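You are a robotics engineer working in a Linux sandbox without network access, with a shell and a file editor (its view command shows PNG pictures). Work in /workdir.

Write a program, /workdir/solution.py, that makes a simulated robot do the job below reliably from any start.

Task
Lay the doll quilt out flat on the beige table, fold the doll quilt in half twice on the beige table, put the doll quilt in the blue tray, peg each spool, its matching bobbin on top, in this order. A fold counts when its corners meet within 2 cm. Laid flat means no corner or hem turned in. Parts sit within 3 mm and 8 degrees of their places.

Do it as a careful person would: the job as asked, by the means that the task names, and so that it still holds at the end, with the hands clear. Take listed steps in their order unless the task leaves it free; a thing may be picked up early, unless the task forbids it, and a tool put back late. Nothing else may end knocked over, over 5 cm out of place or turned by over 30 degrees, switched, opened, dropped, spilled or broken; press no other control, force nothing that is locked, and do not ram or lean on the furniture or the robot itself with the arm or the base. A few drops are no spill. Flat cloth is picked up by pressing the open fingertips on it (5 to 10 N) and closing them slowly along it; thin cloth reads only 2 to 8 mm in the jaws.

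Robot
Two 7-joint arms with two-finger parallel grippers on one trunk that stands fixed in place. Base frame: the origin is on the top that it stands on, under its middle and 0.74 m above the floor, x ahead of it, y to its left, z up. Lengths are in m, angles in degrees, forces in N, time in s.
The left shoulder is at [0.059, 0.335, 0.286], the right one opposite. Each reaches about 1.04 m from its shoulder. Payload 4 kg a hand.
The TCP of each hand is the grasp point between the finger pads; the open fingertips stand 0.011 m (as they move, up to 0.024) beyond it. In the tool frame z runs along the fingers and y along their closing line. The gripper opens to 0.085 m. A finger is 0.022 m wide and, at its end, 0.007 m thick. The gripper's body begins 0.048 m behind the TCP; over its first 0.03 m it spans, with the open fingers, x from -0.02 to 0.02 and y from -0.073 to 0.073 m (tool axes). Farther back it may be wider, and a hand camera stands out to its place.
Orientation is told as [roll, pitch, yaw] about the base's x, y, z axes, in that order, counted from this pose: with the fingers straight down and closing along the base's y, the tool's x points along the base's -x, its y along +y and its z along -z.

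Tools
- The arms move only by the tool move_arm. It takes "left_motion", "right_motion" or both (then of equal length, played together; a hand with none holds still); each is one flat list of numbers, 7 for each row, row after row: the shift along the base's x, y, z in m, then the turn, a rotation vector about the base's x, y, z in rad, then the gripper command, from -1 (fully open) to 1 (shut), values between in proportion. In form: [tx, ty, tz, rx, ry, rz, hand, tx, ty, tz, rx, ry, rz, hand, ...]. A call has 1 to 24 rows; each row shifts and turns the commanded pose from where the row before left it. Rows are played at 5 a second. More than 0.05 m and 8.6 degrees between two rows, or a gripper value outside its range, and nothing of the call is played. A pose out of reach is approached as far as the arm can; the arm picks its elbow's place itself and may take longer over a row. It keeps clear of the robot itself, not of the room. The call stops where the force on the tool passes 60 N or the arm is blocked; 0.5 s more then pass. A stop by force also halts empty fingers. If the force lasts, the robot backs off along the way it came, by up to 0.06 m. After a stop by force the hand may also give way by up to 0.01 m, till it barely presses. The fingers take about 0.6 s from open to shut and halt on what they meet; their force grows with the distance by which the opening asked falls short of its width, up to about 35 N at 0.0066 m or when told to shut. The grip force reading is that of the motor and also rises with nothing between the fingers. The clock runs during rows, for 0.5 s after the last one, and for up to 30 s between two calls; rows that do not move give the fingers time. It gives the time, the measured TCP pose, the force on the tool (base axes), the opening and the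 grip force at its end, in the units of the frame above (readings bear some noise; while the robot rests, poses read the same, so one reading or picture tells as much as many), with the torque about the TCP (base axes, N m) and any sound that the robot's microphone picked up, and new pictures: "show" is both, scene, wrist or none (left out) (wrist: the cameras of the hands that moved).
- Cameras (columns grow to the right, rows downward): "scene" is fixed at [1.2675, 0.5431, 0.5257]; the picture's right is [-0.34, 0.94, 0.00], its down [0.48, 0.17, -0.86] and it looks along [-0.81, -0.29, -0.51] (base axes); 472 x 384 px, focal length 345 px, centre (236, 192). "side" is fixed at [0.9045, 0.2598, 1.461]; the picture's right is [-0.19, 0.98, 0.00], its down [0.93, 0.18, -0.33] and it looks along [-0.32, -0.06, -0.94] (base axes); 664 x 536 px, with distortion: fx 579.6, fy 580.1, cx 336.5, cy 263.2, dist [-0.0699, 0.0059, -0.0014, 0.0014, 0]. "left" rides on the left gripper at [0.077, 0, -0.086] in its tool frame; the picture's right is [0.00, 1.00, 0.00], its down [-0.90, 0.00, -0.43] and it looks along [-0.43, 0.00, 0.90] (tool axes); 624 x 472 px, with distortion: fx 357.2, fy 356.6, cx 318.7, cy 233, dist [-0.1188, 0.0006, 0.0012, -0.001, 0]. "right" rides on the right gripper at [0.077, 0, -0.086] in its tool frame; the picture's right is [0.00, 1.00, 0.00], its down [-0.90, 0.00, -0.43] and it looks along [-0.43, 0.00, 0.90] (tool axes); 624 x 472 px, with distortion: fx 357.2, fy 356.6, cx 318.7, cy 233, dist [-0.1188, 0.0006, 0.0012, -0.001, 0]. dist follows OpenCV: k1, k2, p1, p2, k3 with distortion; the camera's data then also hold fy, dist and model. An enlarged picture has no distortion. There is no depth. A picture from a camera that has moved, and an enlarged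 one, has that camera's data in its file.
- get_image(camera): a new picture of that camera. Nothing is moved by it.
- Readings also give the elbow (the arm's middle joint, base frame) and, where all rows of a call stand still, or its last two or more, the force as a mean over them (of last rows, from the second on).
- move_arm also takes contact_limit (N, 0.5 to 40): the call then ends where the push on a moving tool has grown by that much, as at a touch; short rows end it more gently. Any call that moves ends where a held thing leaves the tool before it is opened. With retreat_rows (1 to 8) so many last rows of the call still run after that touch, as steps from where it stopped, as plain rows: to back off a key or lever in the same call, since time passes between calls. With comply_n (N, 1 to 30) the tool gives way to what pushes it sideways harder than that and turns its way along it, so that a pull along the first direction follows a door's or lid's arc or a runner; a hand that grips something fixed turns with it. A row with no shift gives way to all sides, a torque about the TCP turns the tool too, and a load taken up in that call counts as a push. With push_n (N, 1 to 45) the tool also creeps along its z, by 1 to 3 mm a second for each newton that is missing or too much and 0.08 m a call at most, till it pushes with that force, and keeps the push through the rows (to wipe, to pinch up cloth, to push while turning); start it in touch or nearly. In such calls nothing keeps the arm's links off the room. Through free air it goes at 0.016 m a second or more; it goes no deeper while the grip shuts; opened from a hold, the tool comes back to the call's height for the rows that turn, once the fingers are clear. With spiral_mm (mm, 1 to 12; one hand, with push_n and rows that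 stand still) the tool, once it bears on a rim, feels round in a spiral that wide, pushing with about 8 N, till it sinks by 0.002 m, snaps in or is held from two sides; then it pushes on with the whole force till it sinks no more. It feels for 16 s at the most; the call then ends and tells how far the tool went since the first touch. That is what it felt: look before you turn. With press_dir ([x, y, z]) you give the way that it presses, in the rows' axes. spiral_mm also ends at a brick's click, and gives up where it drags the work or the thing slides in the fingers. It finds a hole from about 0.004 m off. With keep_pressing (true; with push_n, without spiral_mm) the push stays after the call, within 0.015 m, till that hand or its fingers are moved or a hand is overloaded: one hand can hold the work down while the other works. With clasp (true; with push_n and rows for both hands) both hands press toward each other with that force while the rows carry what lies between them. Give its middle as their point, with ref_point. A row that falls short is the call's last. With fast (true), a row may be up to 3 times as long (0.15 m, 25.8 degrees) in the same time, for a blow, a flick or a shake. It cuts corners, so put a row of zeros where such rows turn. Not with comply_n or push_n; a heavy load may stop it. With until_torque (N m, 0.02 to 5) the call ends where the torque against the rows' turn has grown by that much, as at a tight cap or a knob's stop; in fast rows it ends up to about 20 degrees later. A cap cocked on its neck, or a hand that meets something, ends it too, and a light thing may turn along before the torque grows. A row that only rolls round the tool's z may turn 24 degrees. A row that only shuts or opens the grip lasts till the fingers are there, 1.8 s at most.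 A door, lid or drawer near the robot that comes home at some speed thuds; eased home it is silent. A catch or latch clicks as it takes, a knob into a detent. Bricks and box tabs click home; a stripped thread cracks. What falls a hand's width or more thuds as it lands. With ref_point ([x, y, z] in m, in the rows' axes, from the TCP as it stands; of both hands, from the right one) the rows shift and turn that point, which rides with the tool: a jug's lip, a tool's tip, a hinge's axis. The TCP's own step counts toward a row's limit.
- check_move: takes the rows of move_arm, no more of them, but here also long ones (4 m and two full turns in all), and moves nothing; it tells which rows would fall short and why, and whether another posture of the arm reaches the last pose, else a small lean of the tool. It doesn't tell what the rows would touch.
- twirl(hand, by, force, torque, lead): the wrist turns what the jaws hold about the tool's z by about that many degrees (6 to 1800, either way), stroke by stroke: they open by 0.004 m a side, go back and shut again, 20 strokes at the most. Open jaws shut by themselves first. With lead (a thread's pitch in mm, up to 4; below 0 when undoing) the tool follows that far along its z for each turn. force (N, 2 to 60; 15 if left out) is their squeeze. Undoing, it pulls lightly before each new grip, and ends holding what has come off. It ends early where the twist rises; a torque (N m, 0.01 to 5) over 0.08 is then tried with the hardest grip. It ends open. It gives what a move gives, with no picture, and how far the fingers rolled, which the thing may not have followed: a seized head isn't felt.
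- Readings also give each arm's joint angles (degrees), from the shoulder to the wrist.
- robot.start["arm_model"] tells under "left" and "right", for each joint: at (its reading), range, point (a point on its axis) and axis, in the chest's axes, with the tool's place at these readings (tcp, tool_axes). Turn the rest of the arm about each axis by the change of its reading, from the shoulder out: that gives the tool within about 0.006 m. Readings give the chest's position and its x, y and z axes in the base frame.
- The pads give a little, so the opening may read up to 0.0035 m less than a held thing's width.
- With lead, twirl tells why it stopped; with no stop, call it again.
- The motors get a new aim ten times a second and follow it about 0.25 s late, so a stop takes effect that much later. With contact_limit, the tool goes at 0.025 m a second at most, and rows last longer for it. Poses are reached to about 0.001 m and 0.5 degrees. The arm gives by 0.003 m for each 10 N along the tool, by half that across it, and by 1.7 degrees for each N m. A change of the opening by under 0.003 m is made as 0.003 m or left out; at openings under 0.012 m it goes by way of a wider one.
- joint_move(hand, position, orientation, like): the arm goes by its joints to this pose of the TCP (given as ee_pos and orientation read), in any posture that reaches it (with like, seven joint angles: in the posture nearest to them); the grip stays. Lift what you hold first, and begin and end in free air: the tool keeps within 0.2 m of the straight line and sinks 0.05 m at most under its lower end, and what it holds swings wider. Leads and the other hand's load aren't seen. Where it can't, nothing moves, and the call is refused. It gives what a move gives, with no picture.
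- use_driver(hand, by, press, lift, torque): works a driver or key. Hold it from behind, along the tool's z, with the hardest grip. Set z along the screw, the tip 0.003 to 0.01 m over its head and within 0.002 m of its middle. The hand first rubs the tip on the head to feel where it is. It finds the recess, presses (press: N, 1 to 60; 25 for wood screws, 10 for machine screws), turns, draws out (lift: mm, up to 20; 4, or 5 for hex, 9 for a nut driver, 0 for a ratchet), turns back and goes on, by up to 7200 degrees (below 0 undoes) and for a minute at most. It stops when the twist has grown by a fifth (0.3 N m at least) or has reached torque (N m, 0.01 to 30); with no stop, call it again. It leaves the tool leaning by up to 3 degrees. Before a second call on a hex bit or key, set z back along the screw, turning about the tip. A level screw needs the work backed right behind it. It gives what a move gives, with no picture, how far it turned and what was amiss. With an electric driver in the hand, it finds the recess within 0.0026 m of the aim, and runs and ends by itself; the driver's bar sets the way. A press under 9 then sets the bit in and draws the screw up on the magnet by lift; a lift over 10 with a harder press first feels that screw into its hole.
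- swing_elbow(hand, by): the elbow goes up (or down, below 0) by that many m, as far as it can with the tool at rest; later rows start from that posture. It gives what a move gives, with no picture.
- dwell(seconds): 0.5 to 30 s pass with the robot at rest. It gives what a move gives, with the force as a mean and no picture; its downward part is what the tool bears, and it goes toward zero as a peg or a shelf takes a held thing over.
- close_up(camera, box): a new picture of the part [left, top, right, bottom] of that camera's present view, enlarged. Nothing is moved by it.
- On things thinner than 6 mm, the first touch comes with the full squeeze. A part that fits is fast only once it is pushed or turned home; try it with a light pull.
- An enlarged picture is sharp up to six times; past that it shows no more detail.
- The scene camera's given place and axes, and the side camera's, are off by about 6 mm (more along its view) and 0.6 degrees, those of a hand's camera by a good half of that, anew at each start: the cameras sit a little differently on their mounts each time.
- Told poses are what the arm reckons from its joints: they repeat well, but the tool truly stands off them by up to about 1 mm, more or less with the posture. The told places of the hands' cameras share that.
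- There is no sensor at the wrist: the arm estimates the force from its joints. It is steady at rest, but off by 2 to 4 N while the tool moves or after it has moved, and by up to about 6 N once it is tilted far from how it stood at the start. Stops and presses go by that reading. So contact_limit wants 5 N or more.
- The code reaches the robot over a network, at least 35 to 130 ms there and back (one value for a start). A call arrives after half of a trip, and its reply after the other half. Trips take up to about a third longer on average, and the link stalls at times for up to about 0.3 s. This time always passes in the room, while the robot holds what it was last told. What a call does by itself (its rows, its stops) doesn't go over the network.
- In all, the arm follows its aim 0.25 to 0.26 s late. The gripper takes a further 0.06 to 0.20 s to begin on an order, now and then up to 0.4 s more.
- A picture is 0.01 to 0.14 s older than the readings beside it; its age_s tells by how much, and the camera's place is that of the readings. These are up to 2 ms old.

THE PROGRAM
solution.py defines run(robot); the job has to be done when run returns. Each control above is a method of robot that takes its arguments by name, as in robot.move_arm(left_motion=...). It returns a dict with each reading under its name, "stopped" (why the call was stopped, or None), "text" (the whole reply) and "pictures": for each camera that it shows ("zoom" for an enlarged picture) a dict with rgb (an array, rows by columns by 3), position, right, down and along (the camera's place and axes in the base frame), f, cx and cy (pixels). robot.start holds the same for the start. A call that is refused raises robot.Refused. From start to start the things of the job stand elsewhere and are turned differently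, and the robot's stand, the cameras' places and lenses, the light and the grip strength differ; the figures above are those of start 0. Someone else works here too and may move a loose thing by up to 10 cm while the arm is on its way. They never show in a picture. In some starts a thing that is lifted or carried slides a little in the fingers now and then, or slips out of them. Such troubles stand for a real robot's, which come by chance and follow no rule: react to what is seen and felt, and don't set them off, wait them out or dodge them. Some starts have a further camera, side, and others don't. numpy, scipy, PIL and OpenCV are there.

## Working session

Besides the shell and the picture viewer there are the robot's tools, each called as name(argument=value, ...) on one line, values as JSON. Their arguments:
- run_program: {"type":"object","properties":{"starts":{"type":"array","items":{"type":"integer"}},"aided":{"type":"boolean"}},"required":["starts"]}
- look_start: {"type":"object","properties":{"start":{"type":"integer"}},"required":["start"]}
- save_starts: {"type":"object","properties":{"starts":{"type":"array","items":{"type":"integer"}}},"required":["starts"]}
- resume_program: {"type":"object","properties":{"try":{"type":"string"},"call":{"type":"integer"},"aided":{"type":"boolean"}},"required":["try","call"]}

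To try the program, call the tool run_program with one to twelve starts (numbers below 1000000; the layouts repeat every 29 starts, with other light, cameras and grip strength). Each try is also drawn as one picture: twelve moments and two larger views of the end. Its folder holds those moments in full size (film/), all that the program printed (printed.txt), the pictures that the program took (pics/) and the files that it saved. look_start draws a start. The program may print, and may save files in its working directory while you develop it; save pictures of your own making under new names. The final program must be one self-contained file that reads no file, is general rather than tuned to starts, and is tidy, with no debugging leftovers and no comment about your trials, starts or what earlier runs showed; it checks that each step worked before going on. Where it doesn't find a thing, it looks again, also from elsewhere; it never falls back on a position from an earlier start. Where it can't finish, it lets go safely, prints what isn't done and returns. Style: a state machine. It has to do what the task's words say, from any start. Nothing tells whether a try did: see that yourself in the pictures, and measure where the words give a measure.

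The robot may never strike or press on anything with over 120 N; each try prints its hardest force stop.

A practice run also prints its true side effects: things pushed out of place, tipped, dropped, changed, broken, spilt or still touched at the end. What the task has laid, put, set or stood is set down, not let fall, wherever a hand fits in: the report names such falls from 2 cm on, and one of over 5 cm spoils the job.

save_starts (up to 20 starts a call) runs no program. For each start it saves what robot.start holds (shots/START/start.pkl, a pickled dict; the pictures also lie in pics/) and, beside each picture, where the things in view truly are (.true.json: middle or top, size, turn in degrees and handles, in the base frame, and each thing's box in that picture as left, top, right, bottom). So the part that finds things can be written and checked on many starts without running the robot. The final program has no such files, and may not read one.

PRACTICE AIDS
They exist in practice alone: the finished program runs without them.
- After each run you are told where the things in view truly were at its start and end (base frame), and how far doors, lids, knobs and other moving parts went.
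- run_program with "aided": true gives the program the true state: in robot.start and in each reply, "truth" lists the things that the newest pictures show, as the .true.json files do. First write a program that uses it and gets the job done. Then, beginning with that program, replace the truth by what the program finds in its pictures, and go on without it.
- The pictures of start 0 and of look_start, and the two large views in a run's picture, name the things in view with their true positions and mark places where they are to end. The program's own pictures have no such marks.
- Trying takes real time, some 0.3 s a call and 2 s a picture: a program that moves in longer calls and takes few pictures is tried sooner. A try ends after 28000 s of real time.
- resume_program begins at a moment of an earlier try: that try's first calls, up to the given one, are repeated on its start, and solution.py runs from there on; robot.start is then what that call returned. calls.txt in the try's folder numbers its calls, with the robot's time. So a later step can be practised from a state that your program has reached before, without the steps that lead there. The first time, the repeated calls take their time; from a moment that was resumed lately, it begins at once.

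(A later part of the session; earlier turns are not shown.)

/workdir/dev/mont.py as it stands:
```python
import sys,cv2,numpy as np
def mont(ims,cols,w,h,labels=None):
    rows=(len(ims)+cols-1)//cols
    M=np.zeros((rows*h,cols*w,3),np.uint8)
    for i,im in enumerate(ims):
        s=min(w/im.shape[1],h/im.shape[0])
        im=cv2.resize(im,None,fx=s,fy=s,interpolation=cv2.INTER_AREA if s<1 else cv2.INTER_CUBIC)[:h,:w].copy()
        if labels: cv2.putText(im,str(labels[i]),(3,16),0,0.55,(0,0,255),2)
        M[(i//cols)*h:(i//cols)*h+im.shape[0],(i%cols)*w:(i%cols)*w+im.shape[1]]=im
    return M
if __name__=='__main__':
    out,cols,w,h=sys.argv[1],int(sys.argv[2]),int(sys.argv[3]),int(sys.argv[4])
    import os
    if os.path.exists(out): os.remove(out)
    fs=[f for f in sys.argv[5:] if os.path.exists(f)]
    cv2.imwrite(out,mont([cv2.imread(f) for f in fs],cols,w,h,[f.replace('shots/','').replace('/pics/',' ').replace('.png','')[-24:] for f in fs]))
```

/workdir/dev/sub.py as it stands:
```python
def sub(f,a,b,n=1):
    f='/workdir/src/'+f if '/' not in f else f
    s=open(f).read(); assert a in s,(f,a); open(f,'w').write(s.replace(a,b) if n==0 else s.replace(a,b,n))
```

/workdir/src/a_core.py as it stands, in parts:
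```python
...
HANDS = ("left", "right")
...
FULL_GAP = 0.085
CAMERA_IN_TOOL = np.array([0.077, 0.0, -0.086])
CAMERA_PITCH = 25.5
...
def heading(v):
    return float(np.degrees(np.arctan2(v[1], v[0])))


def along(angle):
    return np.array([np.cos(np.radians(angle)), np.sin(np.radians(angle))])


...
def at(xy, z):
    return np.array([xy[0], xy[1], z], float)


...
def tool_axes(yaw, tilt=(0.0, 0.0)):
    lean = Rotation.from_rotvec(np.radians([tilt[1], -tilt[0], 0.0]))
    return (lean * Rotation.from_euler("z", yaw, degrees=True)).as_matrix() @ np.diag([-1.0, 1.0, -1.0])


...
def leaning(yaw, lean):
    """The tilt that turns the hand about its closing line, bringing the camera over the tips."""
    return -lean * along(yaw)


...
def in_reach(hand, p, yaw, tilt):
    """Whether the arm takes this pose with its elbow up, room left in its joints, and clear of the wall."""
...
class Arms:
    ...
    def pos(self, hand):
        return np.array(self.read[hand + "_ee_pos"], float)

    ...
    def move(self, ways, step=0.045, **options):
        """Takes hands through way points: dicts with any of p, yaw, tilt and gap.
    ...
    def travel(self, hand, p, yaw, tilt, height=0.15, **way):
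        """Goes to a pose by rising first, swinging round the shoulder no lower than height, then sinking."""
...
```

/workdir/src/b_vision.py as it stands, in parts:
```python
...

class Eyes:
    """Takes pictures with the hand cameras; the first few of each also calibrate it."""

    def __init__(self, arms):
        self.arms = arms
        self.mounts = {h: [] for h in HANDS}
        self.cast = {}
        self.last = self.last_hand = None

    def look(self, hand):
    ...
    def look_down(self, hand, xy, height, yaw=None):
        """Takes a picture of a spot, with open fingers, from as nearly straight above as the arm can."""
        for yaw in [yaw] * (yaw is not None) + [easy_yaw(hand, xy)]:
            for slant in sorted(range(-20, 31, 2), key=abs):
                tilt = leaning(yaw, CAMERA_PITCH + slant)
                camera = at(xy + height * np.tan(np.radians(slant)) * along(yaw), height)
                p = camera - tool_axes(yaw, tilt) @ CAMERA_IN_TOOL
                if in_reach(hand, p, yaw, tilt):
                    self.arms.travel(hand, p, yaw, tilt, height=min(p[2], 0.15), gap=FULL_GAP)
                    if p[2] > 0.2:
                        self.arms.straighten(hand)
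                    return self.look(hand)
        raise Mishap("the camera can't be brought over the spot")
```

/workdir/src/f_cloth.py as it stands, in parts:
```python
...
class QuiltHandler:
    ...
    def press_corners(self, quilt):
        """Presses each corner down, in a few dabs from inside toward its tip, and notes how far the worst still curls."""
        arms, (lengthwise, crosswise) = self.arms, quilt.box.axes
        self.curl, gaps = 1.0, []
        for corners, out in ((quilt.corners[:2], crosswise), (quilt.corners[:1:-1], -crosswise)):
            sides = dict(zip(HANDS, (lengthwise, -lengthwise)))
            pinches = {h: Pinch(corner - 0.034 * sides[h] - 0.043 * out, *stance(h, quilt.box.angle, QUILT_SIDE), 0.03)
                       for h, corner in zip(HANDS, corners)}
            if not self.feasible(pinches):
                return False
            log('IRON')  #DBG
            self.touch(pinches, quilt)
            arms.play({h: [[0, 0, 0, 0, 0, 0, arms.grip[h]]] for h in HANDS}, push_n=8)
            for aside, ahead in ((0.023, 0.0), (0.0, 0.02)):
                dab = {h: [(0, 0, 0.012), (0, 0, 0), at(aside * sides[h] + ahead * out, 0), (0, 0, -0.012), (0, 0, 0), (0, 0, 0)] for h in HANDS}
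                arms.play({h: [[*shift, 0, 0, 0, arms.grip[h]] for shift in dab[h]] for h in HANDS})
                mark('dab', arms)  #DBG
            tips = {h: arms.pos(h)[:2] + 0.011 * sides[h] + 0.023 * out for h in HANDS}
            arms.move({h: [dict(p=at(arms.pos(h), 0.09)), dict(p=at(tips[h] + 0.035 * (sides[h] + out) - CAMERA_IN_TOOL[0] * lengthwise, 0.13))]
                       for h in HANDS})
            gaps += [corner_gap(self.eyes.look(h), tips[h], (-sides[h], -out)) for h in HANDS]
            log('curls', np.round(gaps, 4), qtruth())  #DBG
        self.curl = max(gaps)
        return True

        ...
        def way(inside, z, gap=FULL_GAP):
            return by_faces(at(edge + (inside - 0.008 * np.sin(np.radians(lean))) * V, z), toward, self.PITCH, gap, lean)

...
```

```bash
cd /workdir && cat src/h_job.py src/e_scene.py; cat dev/c3.py dev/dbg.py dev/r_q.py; tail -20 runs/078_start51/log.txt
```

```text
# ---------------------------------------------------------------------------- the job

class State(Enum):
    SURVEY = "find everything on the table"
    CLEAR = "clear the work area"
    FLATTEN = "lay the quilt out flat"
    FOLD_ONCE = "fold the quilt in half"
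    FOLD_TWICE = "fold the quilt in half again"
    STOW = "put the quilt in the tray"
    CHECK_TRAY = "see that the quilt lies folded in the tray"
    PEG = "peg the spools and bobbins"
    CHECK_PEGS = "see that the spools and bobbins sit on their pegs"
    DONE = "nothing"


TRIES = {State.SURVEY: 12, State.CLEAR: 30, State.FLATTEN: 45, State.FOLD_ONCE: 14, State.FOLD_TWICE: 14,
         State.STOW: 14, State.CHECK_TRAY: 10, State.PEG: 30, State.CHECK_PEGS: 40}
PART_KEYS = [(colour, kind) for colour in ("orange", "teal") for kind in ("spool", "bobbin")]
SURVEY_SPOTS = [u * U + v * V for u, v in ((0.67, -0.27), (0.48, -0.22), (0.16, -0.2), (0.66, 0.08), (0.76, -0.36), (0.34, -0.1))]


class Job:
    """The state machine. Each state looks first, does one step and names the next state."""

    def __init__(self, robot):
        self.robot = robot
        self.arms = Arms(robot)
        self.eyes = Eyes(self.arms)
        self.scene = Scene()
        self.cloth = QuiltHandler(self.arms, self.eyes, self.scene)
        self.parts = PartHandler(self.arms, self.eyes, self.scene)
        self.moves = []

    def run(self, state=State.SURVEY):
        tries = dict(TRIES)
        while state is not State.DONE and tries[state] > 0:
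            tries[state] -= 1
            enter(state)  #DBG
            try:
                state = getattr(self, state.name.lower())()
            except (Mishap, self.robot.Refused) as mishap:
                print("%s: %s" % (state.value, mishap))
                log('MISHAP', mishap)  #DBG
                self.recover()
        self.withdraw()
        if state is not State.DONE:
            states = list(State)
            print("Not done: " + "; ".join(s.value for s in states[states.index(state):-1]))

    def recover(self):
        """Puts down whatever the hands hold, so that the step can begin afresh."""
        for _ in range(3):
            try:
                if self.parts.hold:
                    self.parts.check_grip()
                    self.parts.set_down(self.parts.free_spot(self.arms.pos(PartHandler.HAND)))
                self.cloth.put_down()
                return
            except (Mishap, self.robot.Refused):
                continue
        self.parts.hold = None

    def withdraw(self):
        for hand in HANDS:
            with suppress(Mishap, self.robot.Refused):
                self.arms.park(hand)

    def missing_parts(self):
        return [key for key in PART_KEYS if key not in self.scene.parts and key not in self.scene.pegged]

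    def search(self, spots, enough):
        """Looks down on spot after spot, noting what shows, till there is enough."""
        scene = self.scene
        self.arms.park("right")
        for spot in spots:
            if enough():
                return
            view = self.eyes.look_down("left", spot, 0.44, TABLE_YAW + 180 if spot @ U > 0.4 else None)
            scene.note_furniture(view)
            quilt = find_quilt([view], spot, scene)
            if quilt is not None and (scene.quilt is None or not len(quilt.hidden)):
                scene.quilt = quilt
            for part in find_parts(view, spot, 0.3):
                key = part.colour, part.kind
                doubtful = not part.upright and (key in scene.parts or quilt is not None and quilt.covers(part.top))
                if part.colour and key not in scene.pegged and not doubtful and not (key in scene.parts and scene.parts[key].upright):
                    scene.parts[key] = part
                    log('part', part, true_top(key))  #DBG

    def survey(self):
        scene = self.scene
        self.search(SURVEY_SPOTS, lambda: scene.tray and scene.stand and scene.quilt and not self.missing_parts())
        return State.CLEAR if scene.tray and scene.stand else State.SURVEY

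    def in_the_way(self):
        """The parts that the quilt could sweep away or come to lie on."""
        area, quilt = self.cloth.area, self.scene.quilt
        swept = Rect(area.centre, area.angle, (QUILT_SIDE, 2 * QUILT_SIDE))
        keys = []
        for key, part in self.scene.parts.items():
            margin = 0.05 if part.kind == "spool" else 0.033
            beside = quilt is not None and np.linalg.norm(quilt.outline - part.top[:2], axis=1).min() < margin
            if beside or swept.distance(part.top) < margin:
                keys.append(key)
        return swept, keys

    def clear(self):
        self.cloth.area = self.scene.work_area()
        log('area', self.cloth.area.centre @ U, self.cloth.area.centre @ V, self.cloth.area.angle)  #DBG
        self.search(SURVEY_SPOTS, lambda: not self.missing_parts())
        swept, keys = self.in_the_way()
        if not keys:
            return State.FLATTEN
        spot = self.parts.free_spot(self.scene.parts[keys[0]].top, swept)
        self.parts.pick(keys[0], spot)
        self.parts.set_down(spot)
        return State.CLEAR

    def flatten(self):
        quilt = self.cloth.look()
        if self.moves[-1:] == ["press"] and not self.curled() and quilt.flat and self.cloth.first_fold_pinches(quilt):
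            return State.FOLD_ONCE
        self.cloth.area = self.scene.work_area()
        moves = self.opening_moves(quilt) if quilt.share < 0.6 else self.flattening_moves(quilt)
        for name, move in moves:
            self.moves.append(name)
            if move():
                break
            self.moves[-1] = "no " + name
        return State.FLATTEN

    def since(self, *names):
        """The flattening moves tried since the last one of these names."""
        return list(takewhile(lambda name: name not in names, reversed(self.moves)))

    def curled(self):
        """Whether a corner stood up when they were last pressed. Each turning over makes this a little less strict."""
        return self.cloth.curl > CURL + 0.002 * self.moves.count("turn over")

    def opening_moves(self, quilt):
        """The moves that could open a quilt that lies in several layers, the likeliest first."""
        cloth, lifts = self.cloth, self.since("drape")
        hems = [edge for edge in quilt.edges if edge.hem > 0.6]
        if quilt.share > 0.27 or "drape" in self.moves[-1:]:
            narrow = quilt.share < 0.47
            if lifts.count("spread") < 4:
                yield "spread", lambda: cloth.spread(quilt, list(filter(quilt.sticks_out, hems)), lengthwise=narrow)
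            if lifts.count("spread") < (2 if narrow else 4):
                yield "spread", lambda: cloth.spread(quilt, hems, lengthwise=narrow)
            if lifts.count("spread") + lifts.count("stretch") < 2:
                yield "stretch", lambda: cloth.spread(quilt, quilt.edges)
        yield "drape", lambda: cloth.drape(quilt, skip=self.moves.count("drape") // 3 % 3)

    def flattening_moves(self, quilt):
        """The moves that could flatten an open quilt, the gentlest first; those just tried in vain are left out."""
        cloth = self.cloth
        lying = self.since("spread", "stretch", "quarter turn", "turn over", "drape")
        smoothed = "smooth" in lying or "no smooth" in lying
        hems = [edge for edge in quilt.edges if edge.hem > 0.6]
        flap = smoothed and quilt.hem_inside(0.016) > 0.06
        curled = "press" in lying and self.curled()
        if quilt.lies_out(0.018) and self.moves[-1:] != ["press"] and lying.count("press") < 2:
            yield "press", lambda: cloth.press_corners(quilt)
        if smoothed and quilt.sides_in and self.since("drape").count("quarter turn") < 3:
            sides = [edge for edge in quilt.edges if abs(edge.inward @ U) > 0.8]
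            yield "quarter turn", lambda: cloth.spread(quilt, sides, turn_over=flap, lengthwise=True)
        if curled or quilt.share > 0.92 and smoothed and quilt.corner_gaps.max() > CORNER_GAP:
            if "wipe" not in lying and not curled:
                yield "wipe", lambda: cloth.wipe_out(quilt)
            if quilt.corner_gaps.max() < 0.025 and quilt.is_hem.mean() > 0.93:
                yield "turn over", lambda: cloth.spread(quilt, hems, turn_over=True)
        if self.moves[-1:] != ["turn over"] and lying.count("smooth") < np.searchsorted([0.74, 0.88, 0.92], quilt.share):
            yield "smooth", lambda: cloth.smooth(quilt)
        if self.since("drape").count("spread") < 8:
            yield "spread", lambda: cloth.spread(quilt, hems, turn_over=flap)
            yield "spread", lambda: cloth.spread(quilt, quilt.edges)
        yield "drape", lambda: cloth.drape(quilt, skip=self.moves.count("drape") // 3 % 3)

    def seen_quilt(self):
        """The quilt as it lies now, looked at again unless it was left alone since the last look."""
        return self.scene.quilt if self.cloth.untouched else self.cloth.look()

    def fold_once(self):
        self.moves = []
        quilt = self.seen_quilt()
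        if not (quilt.flat and self.cloth.first_fold_pinches(quilt)):
            return State.FLATTEN
        self.cloth.fold_once(quilt)
        return State.FOLD_TWICE

    def fold_twice(self):
        quilt = self.cloth.look()
        if not quilt.folded(1):
            return State.FLATTEN
        if not self.cloth.lined_up(quilt):
            self.cloth.line_up(quilt)
            return State.FOLD_TWICE
        self.cloth.fold_twice(quilt)
        return State.STOW

    def stow(self):
        self.scene.note_furniture(self.eyes.look_down("right", self.scene.tray.centre + 0.07 * U, 0.42, TABLE_YAW + 180))
        quilt = self.cloth.look()
        if not quilt.folded(2):
            return State.FLATTEN
        if not self.cloth.lined_up(quilt):
            self.cloth.line_up(quilt)
            return State.STOW
        self.cloth.stow(quilt)
        return State.CHECK_TRAY

    def check_tray(self):
        self.arms.park("right")
        view = self.eyes.look_down("left", self.scene.tray.centre + 0.04 * V, 0.4)
        self.scene.note_furniture(view)
        quilt = self.scene.quilt = find_quilt([view], self.scene.tray.centre, self.scene)
        show(quilt)  #DBG
        inside = quilt is not None and self.scene.tray.distance(quilt.outline).max() < -0.008
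        log('inside', quilt and self.scene.tray.distance(quilt.outline).max().round(3), quilt and quilt.folded(2, slack=0.005))  #DBG
        if PAR.get('noredo'): return State.PEG  #DBG
        return State.PEG if inside and quilt.folded(2, slack=0.005) else State.FLATTEN

    def peg(self):
        scene, parts = self.scene, self.parts
        key = next(key for key in PART_KEYS if key not in scene.pegged)
        self.search(SURVEY_SPOTS, lambda: key in scene.parts)
        if key not in scene.parts:
            raise Mishap("the %s %s doesn't show" % key)
        if not scene.parts[key].upright:
            parts.stand_up(key, parts.free_spot(self.cloth.area.centre))
            return State.PEG
        index = PART_KEYS.index(key) // 2
        parts.pick(key, peg_places(scene.stand)[index])
        if parts.hold.part.upright and parts.peg(index):
            scene.pegged[key] = index
        else:
            parts.set_down(parts.free_spot(self.cloth.area.centre + 0.1 * U))
        return State.CHECK_PEGS

    def check_pegs(self):
        """Looks at the pile that was last added to, and at both once they are complete."""
        pegged = self.scene.pegged
        keys = [key for key in pegged if key[1] == "bobbin"] if len(pegged) == len(PART_KEYS) else list(pegged)[-1:]
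        for key in keys:
            if not self.parts.seated(key, pegged[key]):
                print("the %s %s doesn't sit on its peg" % key)
                del pegged[key]
        return State.DONE if len(pegged) == len(PART_KEYS) else State.PEG


def run(robot):
    Job(robot).run()


# ---------------------------------------------------------------------------- the scene

class Scene:
    """Where things were last seen."""

    def __init__(self):
        self.tray = self.stand = self.board = self.quilt = None
        self.parts = {}
        self.pegged = {}
        self.seen_from = {}

    def note_furniture(self, view):
        """Takes over the places that a view shows, where things have moved or it shows them better."""
        for name, find in (("tray", find_tray), ("stand", find_stand), ("board", find_board)):
            old, new = getattr(self, name), find(view)
            if new is None:
                continue
            distance = norm(view.origin - at(new.centre, 0.0))
            if old is not None:
                new.angle = old.angle + (new.angle - old.angle + 90) % 180 - 90
            if old is None or distance < self.seen_from[name] + 0.02 or norm(new.centre - old.centre) > 0.015:
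                log(name, new.centre.round(4), new.angle, true_rect(dict(tray='blue tray', stand='peg stand', board='')[name]))  #DBG
                setattr(self, name, new)
                self.seen_from[name] = distance

    def shows_things(self, view, points, rgb):
        """Which of these points on the table have the stand, the board or the tray before them."""
        covered = np.zeros(len(points), bool)
        for rect, top in ((self.stand, STAND_TOP), (self.board, BOARD_TOP), (self.tray, TRAY_RIM)):
            if rect is not None:
                raised = view.origin + (points - view.origin) * (1 - top / view.origin[2])
                within = np.minimum(rect.distance(points), rect.distance(raised)) < 0.01
                if rect is self.tray:
                    blue, hue = within & tray_blue(rgb), hsv(rgb)[0]
                    if blue.any():
                        blue &= hue < np.percentile(hue[blue], 30) + PATCH_HUE_GAP
                    within &= blue | (rect.distance(raised) > -0.012)
                covered |= within
        return covered

    def obstacles(self, without=None, cloth=True):
        """Points on everything that a hand has to keep clear of."""
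        points = [part.body() for key, part in self.parts.items() if key != without]
        if self.tray is not None:
            points.append([at(xy, z) for xy in self.tray.rim(0.006) for z in (TRAY_RIM, TRAY_RIM / 2)])
        if self.board is not None:
            rim = Rect(self.board.centre, self.board.angle, np.add(BOARD_SIZE, 0.012))
            points.append([at(xy, BOARD_TOP - 0.002) for xy in rim.grid(0.006)])
        if self.stand is not None:
            points.append([at(xy, STAND_TOP) for xy in self.stand.grid(0.006)])
            for index, xy in enumerate(peg_places(self.stand)):
                points.append([at(xy, z) for z in np.arange(PEG_TOP + 0.004, 0, -0.005)])
                if index in self.pegged.values():
                    points.append(Part("spool", None, at(xy, PEG_TOP - 0.006)).body())
        if cloth and self.quilt is not None:
            points.append([at(xy, 0.015) for xy in self.quilt.outline[::3]])
        return np.vstack([np.zeros((0, 3))] + [np.reshape(p, (-1, 3)) for p in points])

    def work_area(self):
        """A free square of the quilt's size on the table, as near as may be to where both hands reach best."""
        best = (SHOULDER["left"][:2] + SHOULDER["right"][:2]) / 2 + 0.38 * U - 0.14 * V
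        fixed = np.vstack([rect.rim(0.01) for rect in (self.tray, self.stand, self.board) if rect is not None])

        def cost(area):
            room = Rect(area.centre, area.angle, (QUILT_SIDE, QUILT_SIDE + 0.06)).distance(fixed).min()
            return norm(area.centre - best) + 0.003 * abs(area.angle - TABLE_YAW) - 2 * min(room, 0.035) - 6 * min(room, 0.01)

        return min((Rect(best + u * U + v * V, TABLE_YAW + turn, (QUILT_SIDE, QUILT_SIDE))
                    for u in np.arange(-0.06, 0.081, 0.005) for v in np.arange(-0.04, 0.161, 0.02)
                    for turn in (0, -10, 10, -20, 20)), key=cost)

def run(robot):
    job, st = resume(robot, '075_start51@166'); cloth = job.cloth; arms = job.arms
    try:
        _S['state'] = State.FLATTEN; job.moves = ['quarter turn']
        q = cloth.look()
        log(cloth.spread(q, [e for e in q.edges if abs(e.inward @ U) > 0.8], lengthwise=True))
        q = cloth.look(); cloth.smooth(q); q = cloth.look(); cloth.press_corners(q); q = cloth.look()
        _S['state'] = State.FOLD_ONCE
        cloth.fold_once(q); q = cloth.look(); cloth.fold_twice(q); q = cloth.look()
    except Exception: log(traceback.format_exc())


import pickle, time, traceback
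PAR = {}
_LOG = open('log.txt', 'w'); _S = dict(n=0, truth=None, t=0, t0=time.time(), hard=0, calls=0)
def log(*a): print('%6.1f' % _S['t'], *a, file=_LOG, flush=True)
def keep(view, hand):
    _S['n'] += 1; name = 'v%03d_%s' % (_S['n'], hand)
    pic = dict(view.picture); ok, png = cv2.imencode('.png', pic.pop('rgb')[..., ::-1]); open(name + '.png', 'wb').write(png.tobytes())
    pickle.dump((pic, view.tcp, view.tool, view.gap, view.mount, view.cast, _S['truth']), open(name + '.pkl', 'wb'))
    log('   pic', name)
def T(name):
    return (_S.get('all') or {}).get(name)
def true_top(key):
    t = T(key[0] + (' quilting spool' if key[1] == 'spool' else ' bobbin'))
    return t and (t['centre'][:2], t['foot_top_z'], t['tilt'])
def true_rect(name):
    t = T(name); return t and (t['centre'][:2], t['yaw'])
def true_over(self, part):
    if not _S.get('all'): return None
    s = T('peg stand'); t = true_top((part.colour, part.kind))
    pegs = peg_places(Rect(np.array(s['centre'][:2]), s['yaw'], STAND_SIZE))
    return min((np.round((np.array(t[0]) - p) * 1000, 1) for p in pegs), key=norm), t[1:]
def qtruth():
    q = T('doll quilt')
    if not q: return ''
    C = np.array(q['own_corners']); D = np.linalg.norm(C[:, None] - C[None], axis=-1)
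    uv = [(int(round(c[:2] @ U * 1000)), int(round(c[:2] @ V * 1000)), int(round(c[2] * 1000))) for c in C]
    pairs = min(max(D[0, 1], D[2, 3]), max(D[0, 3], D[1, 2]))
    return 'Q %s open %.2f top %.3f pair %.0f all %.0f' % (uv, q['lies_open'], q['top_z'], pairs * 1000, D.max() * 1000)
def mark(tag, arms):
    if _S.get('state') in (State.FOLD_ONCE, State.FOLD_TWICE, State.STOW) and T('doll quilt'):
        return log('  ', tag, 'gaps', [arms.gap(h) for h in HANDS], 'R', (arms.pos('right')[:2] @ np.c_[U, V] * 1000).round().tolist(), round(arms.pos('right')[2] * 1000), qtruth())
    log('  ', tag, 'j3', [round(arms.joints(h)[2]) for h in HANDS], 'gaps', [arms.gap(h) for h in HANDS], 'Fz', [arms.read[h + '_ft_force'][2] for h in HANDS], qtruth())
def enter(state):
    a = _S['job'].arms; _S['state'] = state
    log('== %s  real %.0f calls %d' % (state.name, time.time() - _S['t0'], _S['calls']), 'j3', [a.joints(h)[2] for h in HANDS], 'elbow v %.3f' % (np.array(a.read['left_elbow'][:2]) @ V))
    job = _S['job']; q = job.scene.quilt
    pickle.dump((state.name, job.eyes.mounts, job.eyes.cast, {k: (vars(v) if hasattr(v, '__dict__') else v) for k, v in vars(job.scene).items() if k in ('tray', 'stand', 'board')},
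                 {k: vars(v) for k, v in job.scene.parts.items()}, job.scene.pegged, job.cloth.area and vars(job.cloth.area), job.arms.grip), open('state_%03d.pkl' % _S['calls'], 'wb'))
    if PAR.get('stop') and PAR['stop'](state): raise StopIteration
def show(q):
    if q is None: return log('quilt None')
    log('quilt area %.3f flat %s box %s %.1f' % (q.area / QUILT_SIDE**2, q.flat, np.round(q.box.size, 4), q.box.angle),
        'hem %.2f' % q.is_hem.mean(), qtruth())
    st = _S.get('state'); eyes = _S['job'].eyes
    ks = {State.FOLD_TWICE: (0, 3), State.STOW: (0,)}.get(st, range(4) if q.share > 0.93 and PAR.get('zoom') else ())
    C = [q.corners[k] for k in ks]
    if st is State.CHECK_TRAY and T('doll quilt'): C = [q.corners[np.linalg.norm(q.corners - corners().mean(0), axis=1).argmin()]]
    n0 = _S['n']
    for c in C if PAR.get('zoom') else []:
        try: eyes.enlarge(at(c + 0.025 * unit(q.centre - c), 0.005), 0.055)
        except Exception as e: log('zoom failed', e)
    P = q.plan; im = np.ascontiguousarray(P.rgb[..., ::-1].clip(0, 255).astype(np.uint8))
    px = lambda p: tuple(np.round(P.pixel(p)).astype(int).tolist())
    for p in q.outline: cv2.circle(im, px(p), 0, (0, 0, 0), -1)
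    for p in q.outline[q.is_hem]: cv2.circle(im, px(p), 1, (0, 255, 0), -1)
    for e in q.edges: cv2.line(im, px(e.points[0]), px(e.points[-1]), (255, 0, 0), 1)
    for c in (T('doll quilt') or {}).get('own_corners', []): cv2.drawMarker(im, px(np.array(c)), (0, 0, 255), 0, 9, 2)
    c = np.array(px(q.centre)).clip(260, im.shape[0] - 260)
    cv2.imwrite('q%03d.jpg' % n0, im[c[1] - 260:c[1] + 260, c[0] - 260:c[0] + 260][::-1])
class Spy:
    def __init__(s, robot):
        s._r = robot; s.start = robot.start; s.Refused = robot.Refused; s.seen(robot.start)
    def seen(s, r):
        _S['t'] = r.get('time_s', _S['t'])
        if r.get('truth'):
            _S['truth'] = r['truth']; _S.setdefault('all', {}).update({t['name']: t for t in r['truth']})
    def __getattr__(s, name):
        def call(**k):
            r = getattr(s._r, name)(**k); s.seen(r); _S['calls'] += 1
            if 'left_elbow' in r and np.array(r['left_elbow'][:2]) @ V > 0.225: log('   ELBOW v %.3f' % (np.array(r['left_elbow'][:2]) @ V), r['left_ee_pos'], r['left_joint angles'])
            if r.get('stopped') and 'as much as was asked' not in r['stopped'] or 0: log('   STOP', r['stopped'][:150])
            return r
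        return call
def start_no():
    import os, re
    m = re.search(r'start(\d+)', os.getcwd()); return int(m.group(1)) if m else -1
def go(robot, state=None, setup=None):
    job = _S['job'] = Job(Spy(robot))
    try:
        if setup: setup(job)
        job.run(*([state] if state else []))
    except StopIteration: log('STOPPED by harness')
    except Exception: log(traceback.format_exc()); print(traceback.format_exc()[-600:])
    log('END real %.0f calls %d' % (time.time() - _S['t0'], _S['calls']), qtruth())
def restore(job, path):
    import glob
    name, mounts, cast, rects, parts, pegged, area, grip = pickle.load(open(glob.glob(path)[0], 'rb'))
    job.eyes.mounts, job.eyes.cast = mounts, cast
    for k, v in rects.items(): setattr(job.scene, k, v and Rect(**v))
    job.scene.parts = {k: Part(**v) for k, v in parts.items()}; job.scene.pegged = pegged
    job.cloth.area = area and Rect(**area); job.arms.grip = grip; job.scene.seen_from = {k: 0.45 for k in rects}
    return State[name]
def corners():
    return np.array(T('doll quilt')['own_corners'])[:, :2]
def run_no():
    import os, re
    m = re.search(r'(\d+)_start', os.getcwd()); return int(m.group(1)) if m else -1
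def snap(tag, half=0.16):
    job = _S['job']; r = job.robot._r; P = _S.get('scenecam') or _S.setdefault('scenecam', r.get_image(camera='scene')['pictures']['scene'])
    c = np.array(T("doll quilt")["centre"]); c[2] = min(job.arms.pos(h)[2] for h in HANDS); c[2] = max(c[2] / 2, 0.02)
    d = c - np.array(P['position']); z = d @ P['along']; x, y = P['cx'] + P['f'] * (d @ P['right']) / z, P['cy'] + P['f'] * (d @ P['down']) / z; w = P['f'] * half / z
    im = r.close_up(camera='scene', box=[int(x - w), int(y - w * 0.8), int(x + w), int(y + w * 0.8)])['pictures']['zoom']['rgb']
    _S['snaps'] = _S.get('snaps', 0) + 1; cv2.imwrite('s%02d_%s.jpg' % (_S['snaps'], tag), im[..., ::-1])
def rel(tag):
    a = _S['job'].arms; C = np.array(T('doll quilt')['own_corners']); L, R = a.pos('left'), a.pos('right')
    s = unit((L - R)[:2]); f = -across(s); m = (L + R) / 2
    D = np.linalg.norm(C[:, None] - C[None], axis=-1).max()
    log('REL %-8s' % tag, [(int((c - m)[:2] @ f * 1000), int((c - m)[:2] @ s * 1000), int(c[2] * 1000)) for c in C], 'all %.0f' % (D * 1000), 'top %.0f' % (T('doll quilt')['top_z'] * 1000), 'gaps', a.gap('left'), a.gap('right'))
def zoom(tag, hand, p, half=0.03):
    job = _S['job']; v = _S.get('zv' + hand)
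    if v is None or norm(v.tcp - job.arms.pos(hand)) > 0.01: v = _S['zv' + hand] = job.eyes.look(hand)
    c = v.pixels(np.array(p)); w = half / norm(p - v.origin) * v.focal[0]
    im = job.robot._r.close_up(camera=hand, box=[int(max(c[0] - w, 0)), int(max(c[1] - w * 0.75, 0)), int(min(c[0] + w, 623)), int(min(c[1] + w * 0.75, 471))])['pictures']['zoom']['rgb']
    _S['snaps'] = _S.get('snaps', 0) + 1; cv2.imwrite('s%02d_%s.jpg' % (_S['snaps'], tag), im[..., ::-1])
def resume(robot, name):
    job = _S['job'] = Job(Spy(robot)); _S['state'] = State.FOLD_TWICE
    run, call = name.split('@'); return job, restore(job, '/workdir/runs/%s/state_%03d.pkl' % (run, int(call)))
AFTER1 = {18: '053_start18@75', 23: '053_start23@88', 4: '053_start4@107', 5: '053_start5@107', 13: '053_start13@108', 7: '053_start7@125', 6: '053_start6@152', 3: '053_start3@155', 9: '053_start9@173'}

def run(robot):
    TRIES.update({State.FLATTEN: 17, State.FOLD_ONCE: 2, State.FOLD_TWICE: 3, State.STOW: 3})
    PAR.update(slack=0.012, noredo=1, stop=lambda s: s is State.PEG or s is State.FLATTEN and _S['t'] > 430)
    go(robot)
 364.8    pic v010_left
 364.8 drift [ 0.0024 -0.0046] 0.04
 364.8    pic v011_right
 364.8 drift [ 0.0018 -0.0036] 0.02
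 368.1    touch j3 [8, -10] gaps [0.0295, 0.0308] Fz [1.9, 1.5] Q [(569, -391, 1), (246, -379, 21), (235, -59, 1), (555, -60, 1)] open 0.97 top 0.021 pair 324 all 471
 370.6    dab j3 [8, -10] gaps [0.0295, 0.0308] Fz [7.0, 6.0] Q [(569, -391, 1), (246, -379, 21), (233, -59, 1), (556, -59, 1)] open 0.97 top 0.021 pair 324 all 472
 372.4    dab j3 [8, -9] gaps [0.0295, 0.0308] Fz [7.2, 6.1] Q [(569, -391, 1), (246, -379, 21), (233, -59, 0), (556, -59, 1)] open 0.98 top 0.021 pair 324 all 473
 374.1    pic v012_left
 374.1    pic v013_right
 374.1 Traceback (most recent call last):
  File "solution.py", line 2186, in run
    q = cloth.look(); cloth.smooth(q); q = cloth.look(); cloth.press_corners(q); q = cloth.look()
                                                         ~~~~~~~~~~~~~~~~~~~^^^
  File "solution.py", line 1359, in press_corners
    gaps += [corner_gap(self.eyes.look(h), tips[h], (-sides[h], -out)) for h in HANDS]
             ~~~~~~~~~~^^^^^^^^^^^^^^^^^^^^^^^^^^^^^^^^^^^^^^^^^^^^^^^
  File "solution.py", line 884, in corner_gap
    raise Mishap("a corner of the quilt doesn't show")
<run_path>.Mishap: a corner of the quilt doesn't show
```

```bash
cd /workdir && python3 -c "
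import cv2,numpy as np
a=cv2.imread('runs/078_start51/v012_left.png');b=cv2.imread('runs/078_start51/v013_right.png')
cv2.imwrite('/tmp/m.png',np.hstack([a,b]))"; cat dev/ld.py dev/t_fl.py dev/fl.sh dev/build.sh dev/show.sh
```

```text
import pickle,glob,sys,time
PAR={}
def log(*a): pass
def true_rect(*a): pass
def keep(*a): pass
for f in sorted(glob.glob('/workdir/src/*.py')): exec(compile(open(f).read(),f,'exec'))
def load(f):
    f=f.replace('.png','.pkl'); p,tcp,tool,gap,mount,cast,T=pickle.load(open(f,'rb')); p['rgb']=cv2.imread(f.replace('.pkl','.png'))[...,::-1]
    return View(p,tcp,tool,gap,mount,cast),{t['name']:t for t in T or []}
sys.path.insert(0,'/workdir/dev')
from mont import mont
exec(open('/workdir/dev/ld.py').read())
import re,os
def states(runs,pred):
    for run in runs:
      for d in sorted(glob.glob('/workdir/runs/%s'%(run if '_' in run else run+'_start*'))):
        L=open(d+'/log.txt').read().split('\n'); pics=[]; st=None; calls=0
        for i,l in enumerate(L):
            m=re.search(r'== (\S+).*?calls (\d+)',l)
            if m: st=m.group(1); calls=int(m.group(2)); pics=[]
            m=re.search(r'pic (v\S+)',l)
            if m and 'zoom' not in m.group(1): pics.append(m.group(1))
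            m=re.search(r'quilt area (\S+)',l)
            if m and pred(st,float(m.group(1))):
                name,mounts,cast,rects,parts,pegged,area,grip=pickle.load(open(d+'/state_%03d.pkl'%calls,'rb'))
                sc=Scene()
                for k,v in rects.items(): setattr(sc,k,v and Rect(**v))
                views=[load(d+'/'+p+'.png') for p in (pics[1:] if st=='STOW' else pics)]; T=views[-1][1]; views=[v[0] for v in views]
                q=find_quilt(views,np.array(T['doll quilt']['centre'][:2]),sc)
                nxt=[re.search(r'pair (\d+)',x) for x in L[i+1:] if 'quilt area' in x][:1]
                yield d.split('/')[-1]+'/'+pics[-1][1:4],st,q,T['doll quilt'],(nxt[0] and int(nxt[0].group(1)) if nxt else None),sc,area
if __name__=='__main__':
  for name,st,q,T,nxt,sc,area in states(sys.argv[1:],lambda st,a: a>0.92):
    lab,n=ndimage.label(~q.is_hem); run=np.bincount(lab)[1:].max()*2 if n else 0
    C=q.corners; sides=np.linalg.norm(C-np.roll(C,1,0),axis=1)
    dev=[cv2.pointPolygonTest((C*1000).astype(np.float32),tuple(map(float,p*1000)),True) for p in q.outline]
    print(name,'%.3f'%q.share,'F' if q.flat else '-','run %3d'%run,'sides',(sides*1000).round().astype(int),'gaps',(q.corner_gaps*1000).round().astype(int),'wave %.0f %.0f'%(min(dev),max(dev)),'z',[int(c[2]*1000) for c in T['own_corners']],'next',nxt if q.flat else '')
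#!/bin/bash
# compact story of each try of a run number
for d in /workdir/runs/$1_*; do echo -n "$(basename $d): "; python3 - $d/log.txt <<'PY'
import sys,re
out=[]
for l in open(sys.argv[1]):
    m=re.search(r'quilt area (\S+) flat (\S+) box \[(\S+)\s+(\S+)\s*\].*pair (\d+) all (\d+)',l) or re.search(r'quilt area (\S+) flat (\S+) box \[(\S+)\s+(\S+)\s*\]',l)
    if m:
        out.append(m.group(1)[:4].lstrip('0')+('F' if m.group(2)=='True' else ''))
        if st in('FOLD_TWICE','SQUARE_UP','STOW','CHECK_TRAY'): out.append('[%.0fx%.0f %s]'%(float(m.group(3))*1e3,float(m.group(4))*1e3,m.group(5 if st=='FOLD_TWICE' else 6) if m.lastindex>4 else ''))
    m=re.search(r'== (\S+).*calls (\d+)',l)
    if m:
        if m.group(1)!='FLATTEN' and (not out or m.group(1)!=st): out.append(m.group(1)+'@'+m.group(2))
        st=m.group(1)
    m=re.search(r'SPREAD (\S+) (\S+)',l)
    if m: out.append('L(%s,%s)'%(m.group(1).lstrip('0'),m.group(2)))
    if 'DRAPE' in l: out.append('D')
    if 'SMOOTH' in l: out.append('S')
    if 'WIPE' in l: out.append('W')
    if 'IRON' in l and out[-1]!='I': out.append('I')
    if 'SWING' in l: out.append('SWING')
    if 'STRIP' in l: out.append('STRIP')
    if 'MISHAP' in l: out.append('<%s>'%l.split('MISHAP')[1].strip()[:60])
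    if 'Traceback' in l: out.append('CRASH')
    if 'ELBOW' in l: out.append('ELBOW')
    if 'END' in l: out.append(l.split('Q')[0].strip())
print(' '.join(out))
PY
done
#!/bin/bash
# build.sh [harness]  -> solution.py ; "final" strips the debug lines
cd /workdir
if [ "$1" = final ]; then cat src/*.py | grep -v '#DBG' > solution.py
else cat src/*.py dev/dbg.py dev/$1.py > solution.py; fi
python3 -m py_compile solution.py && python3 -m pyflakes solution.py 2>/dev/null | head
#!/bin/bash
cd /workdir; d=$(ls -d runs/$1_*${2:+start$2} | head -1)
grep -E "==|quilt area|swung|open|out |MISHAP|TURN|TAKE|Trace|Error|shut|released|END" $d/log.txt | sed 's/gaps .0.0853, //; s/ open 0\.[0-9]* top/ top/' | cut -c1-170
python3 dev/mont.py /tmp/m.png 6 300 240 $(ls $d/s*.jpg 2>/dev/null | grep -v state) $d/q*.jpg
```

View /tmp/m.png

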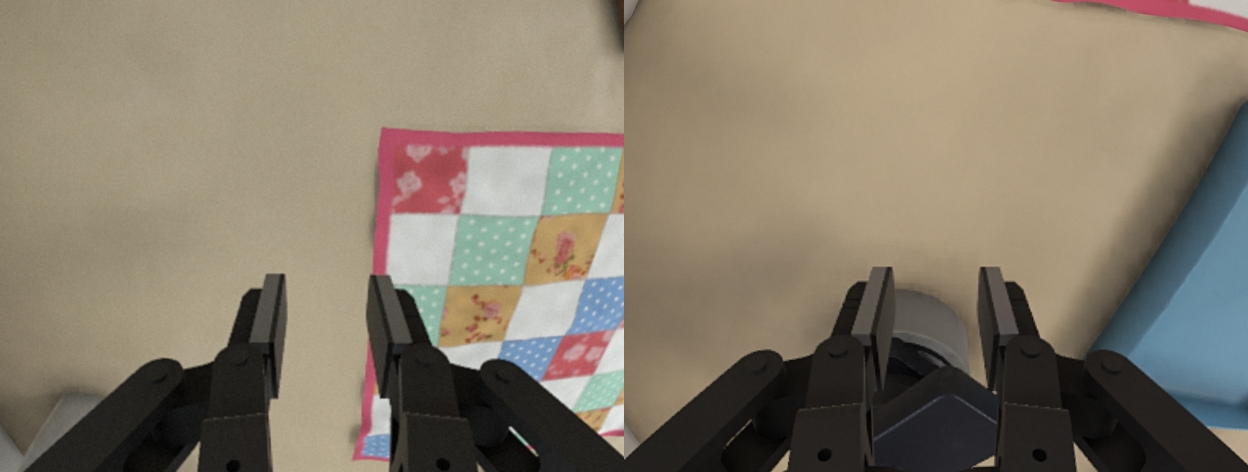

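```bash
cd /workdir && python3 - <<'E'
exec(open('dev/sub.py').read())
sub('src/f_cloth.py','''            arms.move({h: [dict(p=at(arms.pos(h), 0.09)), dict(p=at(tips[h] + 0.035 * (sides[h] + out) - CAMERA_IN_TOOL[0] * lengthwise, 0.13))]
                       for h in HANDS})
''','''            views = {h: camera_at(at(tips[h] + 0.035 * (sides[h] + out), 0.216), pinches[h].yaw, lean) for h, lean in zip(HANDS, (0, 27))}
            arms.move({h: [dict(p=at(arms.pos(h), 0.09)), views[h]] for h in HANDS}, may_stop=True)
''')
sub('src/b_vision.py','''class Eyes:
''','''def camera_at(point, yaw, lean):
    """The way point of an open hand that has its camera at a point."""
    tilt = leaning(yaw, lean)
    return dict(p=point - tool_axes(yaw, tilt) @ CAMERA_IN_TOOL, yaw=yaw, tilt=tilt, gap=FULL_GAP)


class Eyes:
''')
sub('src/b_vision.py','''                tilt = leaning(yaw, CAMERA_PITCH + slant)
                camera = at(xy + height * np.tan(np.radians(slant)) * along(yaw), height)
                p = camera - tool_axes(yaw, tilt) @ CAMERA_IN_TOOL
                if in_reach(hand, p, yaw, tilt):
                    self.arms.travel(hand, p, yaw, tilt, height=min(p[2], 0.15), gap=FULL_GAP)
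                    if p[2] > 0.2:
''','''                way = camera_at(at(xy + height * np.tan(np.radians(slant)) * along(yaw), height), yaw, CAMERA_PITCH + slant)
                if in_reach(hand, way["p"], yaw, way["tilt"]):
                    self.arms.travel(hand, **way, height=min(way["p"][2], 0.15))
                    if way["p"][2] > 0.2:
''')
E
cat > /tmp/t.py <<'E'
exec(open('/workdir/dev/ld.py').read())
for u in (0.18,0.21,0.25,0.3):
  for v in (-0.42,-0.38,-0.33,-0.06,0.0,0.05):
    w=camera_at(at((u-0.035)*U+(v+np.sign(v+0.2)*0.035)*V,0.216),225,27); w2=camera_at(at((u+0.37)*U+(v+np.sign(v+0.2)*0.035)*V,0.216),225,0)
    print(u,v,in_reach('right',w['p'],225,w['tilt']),in_reach('left',w2['p'],225,w2['tilt']),end=' | ')
  print()
E
python3 /tmp/t.py
```

```text
0.18 -0.42 False True | 0.18 -0.38 False True | 0.18 -0.33 False True | 0.18 -0.06 True True | 0.18 0.0 True True | 0.18 0.05 True True | 
0.21 -0.42 True True | 0.21 -0.38 False True | 0.21 -0.33 False True | 0.21 -0.06 True True | 0.21 0.0 True True | 0.21 0.05 True True | 
0.25 -0.42 True False | 0.25 -0.38 True True | 0.25 -0.33 False True | 0.25 -0.06 True True | 0.25 0.0 True True | 0.25 0.05 True True | 
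0.3 -0.42 True False | 0.3 -0.38 True True | 0.3 -0.33 True True | 0.3 -0.06 True True | 0.3 0.0 True True | 0.3 0.05 True True | 
```

```bash
cd /workdir && python3 - <<'E'
exec(open('dev/sub.py').read())
sub('src/f_cloth.py','''            views = {h: camera_at(at(tips[h] + 0.035 * (sides[h] + out), 0.216), pinches[h].yaw, lean) for h, lean in zip(HANDS, (0, 27))}
            arms.move({h: [dict(p=at(arms.pos(h), 0.09)), views[h]] for h in HANDS}, may_stop=True)
''','''            arms.move({h: [dict(p=at(arms.pos(h), 0.09)), camera_at(at(tips[h] + 0.035 * (sides[h] + out), 0.216), heading(-out), 0.0)]
                       for h in HANDS}, may_stop=True)
''')
E
cat > /tmp/t.py <<'E'
exec(open('/workdir/dev/ld.py').read())
for u in (0.18,0.21,0.25,0.3):
  for v in (-0.42,-0.38,-0.33,-0.06,0.0,0.05):
    s=np.sign(v+0.2); y=heading(-s*V)
    w=camera_at(at((u-0.035)*U+(v+s*0.035)*V,0.216),y,0); w2=camera_at(at((u+0.37)*U+(v+s*0.035)*V,0.216),y,0)
    print(u,v,in_reach('right',w['p'],y,w['tilt']),in_reach('left',w2['p'],y,w2['tilt']),end=' | ')
  print()
E
python3 /tmp/t.py; dev/build.sh c3
```

```text
0.18 -0.42 True True | 0.18 -0.38 True True | 0.18 -0.33 True True | 0.18 -0.06 True True | 0.18 0.0 True True | 0.18 0.05 True True | 
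0.21 -0.42 True True | 0.21 -0.38 True True | 0.21 -0.33 True True | 0.21 -0.06 True True | 0.21 0.0 True True | 0.21 0.05 True True | 
0.25 -0.42 True True | 0.25 -0.38 True True | 0.25 -0.33 True True | 0.25 -0.06 True True | 0.25 0.0 True True | 0.25 0.05 True True | 
0.3 -0.42 True True | 0.3 -0.38 True True | 0.3 -0.33 True True | 0.3 -0.06 True True | 0.3 0.0 True True | 0.3 0.05 True True | 
```

resume_program(try="075_start51", call=166, aided=true)

```text
start 51: the program ran to its end; ended at 472 s after 94 calls; force stops 0; side effects: none; picture: runs/079_start51/film.png
truly, at the start (base frame, m): doll quilt middle [0.495, 0.497, 0.022], its own corners [[0.529, 0.504, 0.004], [0.545, 0.433, 0.001], [0.391, 0.511, 0.001], [0.484, 0.652, 0.002]], 28% lying open; beige table top [0.172, 0.082, 0.0], turned 45.0 degrees; basket top [0.238, -0.179, 0.004], turned 26.0 degrees; peg stand middle [0.641, 0.331, 0.042], turned 66.0 degrees; teal quilting spool middle [0.898, 0.31, 0.022], turned -141.0 degrees; teal bobbin middle [0.729, 0.249, 0.014], turned 34.0 degrees; orange quilting spool middle [0.779, 0.289, 0.03], turned 45.0 degrees; orange bobbin middle [0.787, 0.221, 0.014], turned 45.0 degrees; blue tray middle [0.238, -0.179, 0.02], turned 26.0 degrees
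truly, at the end (base frame, m): doll quilt middle [0.395, 0.063, 0.003], its own corners [[0.391, 0.175, 0.012], [0.394, 0.139, 0.016], [0.387, 0.174, 0.001], [0.396, 0.173, 0.002]], 26% lying open; beige table top [0.172, 0.082, 0.0], turned 45.0 degrees; basket top [0.238, -0.179, 0.004], turned 26.0 degrees; peg stand middle [0.641, 0.331, 0.042], turned 66.0 degrees; teal quilting spool middle [0.898, 0.31, 0.022], turned -141.0 degrees; teal bobbin middle [0.729, 0.249, 0.014], turned 34.0 degrees; orange quilting spool middle [0.779, 0.289, 0.03], turned 45.0 degrees; orange bobbin middle [0.787, 0.221, 0.014], turned 45.0 degrees; blue tray middle [0.238, -0.179, 0.02], turned 26.0 degrees
```

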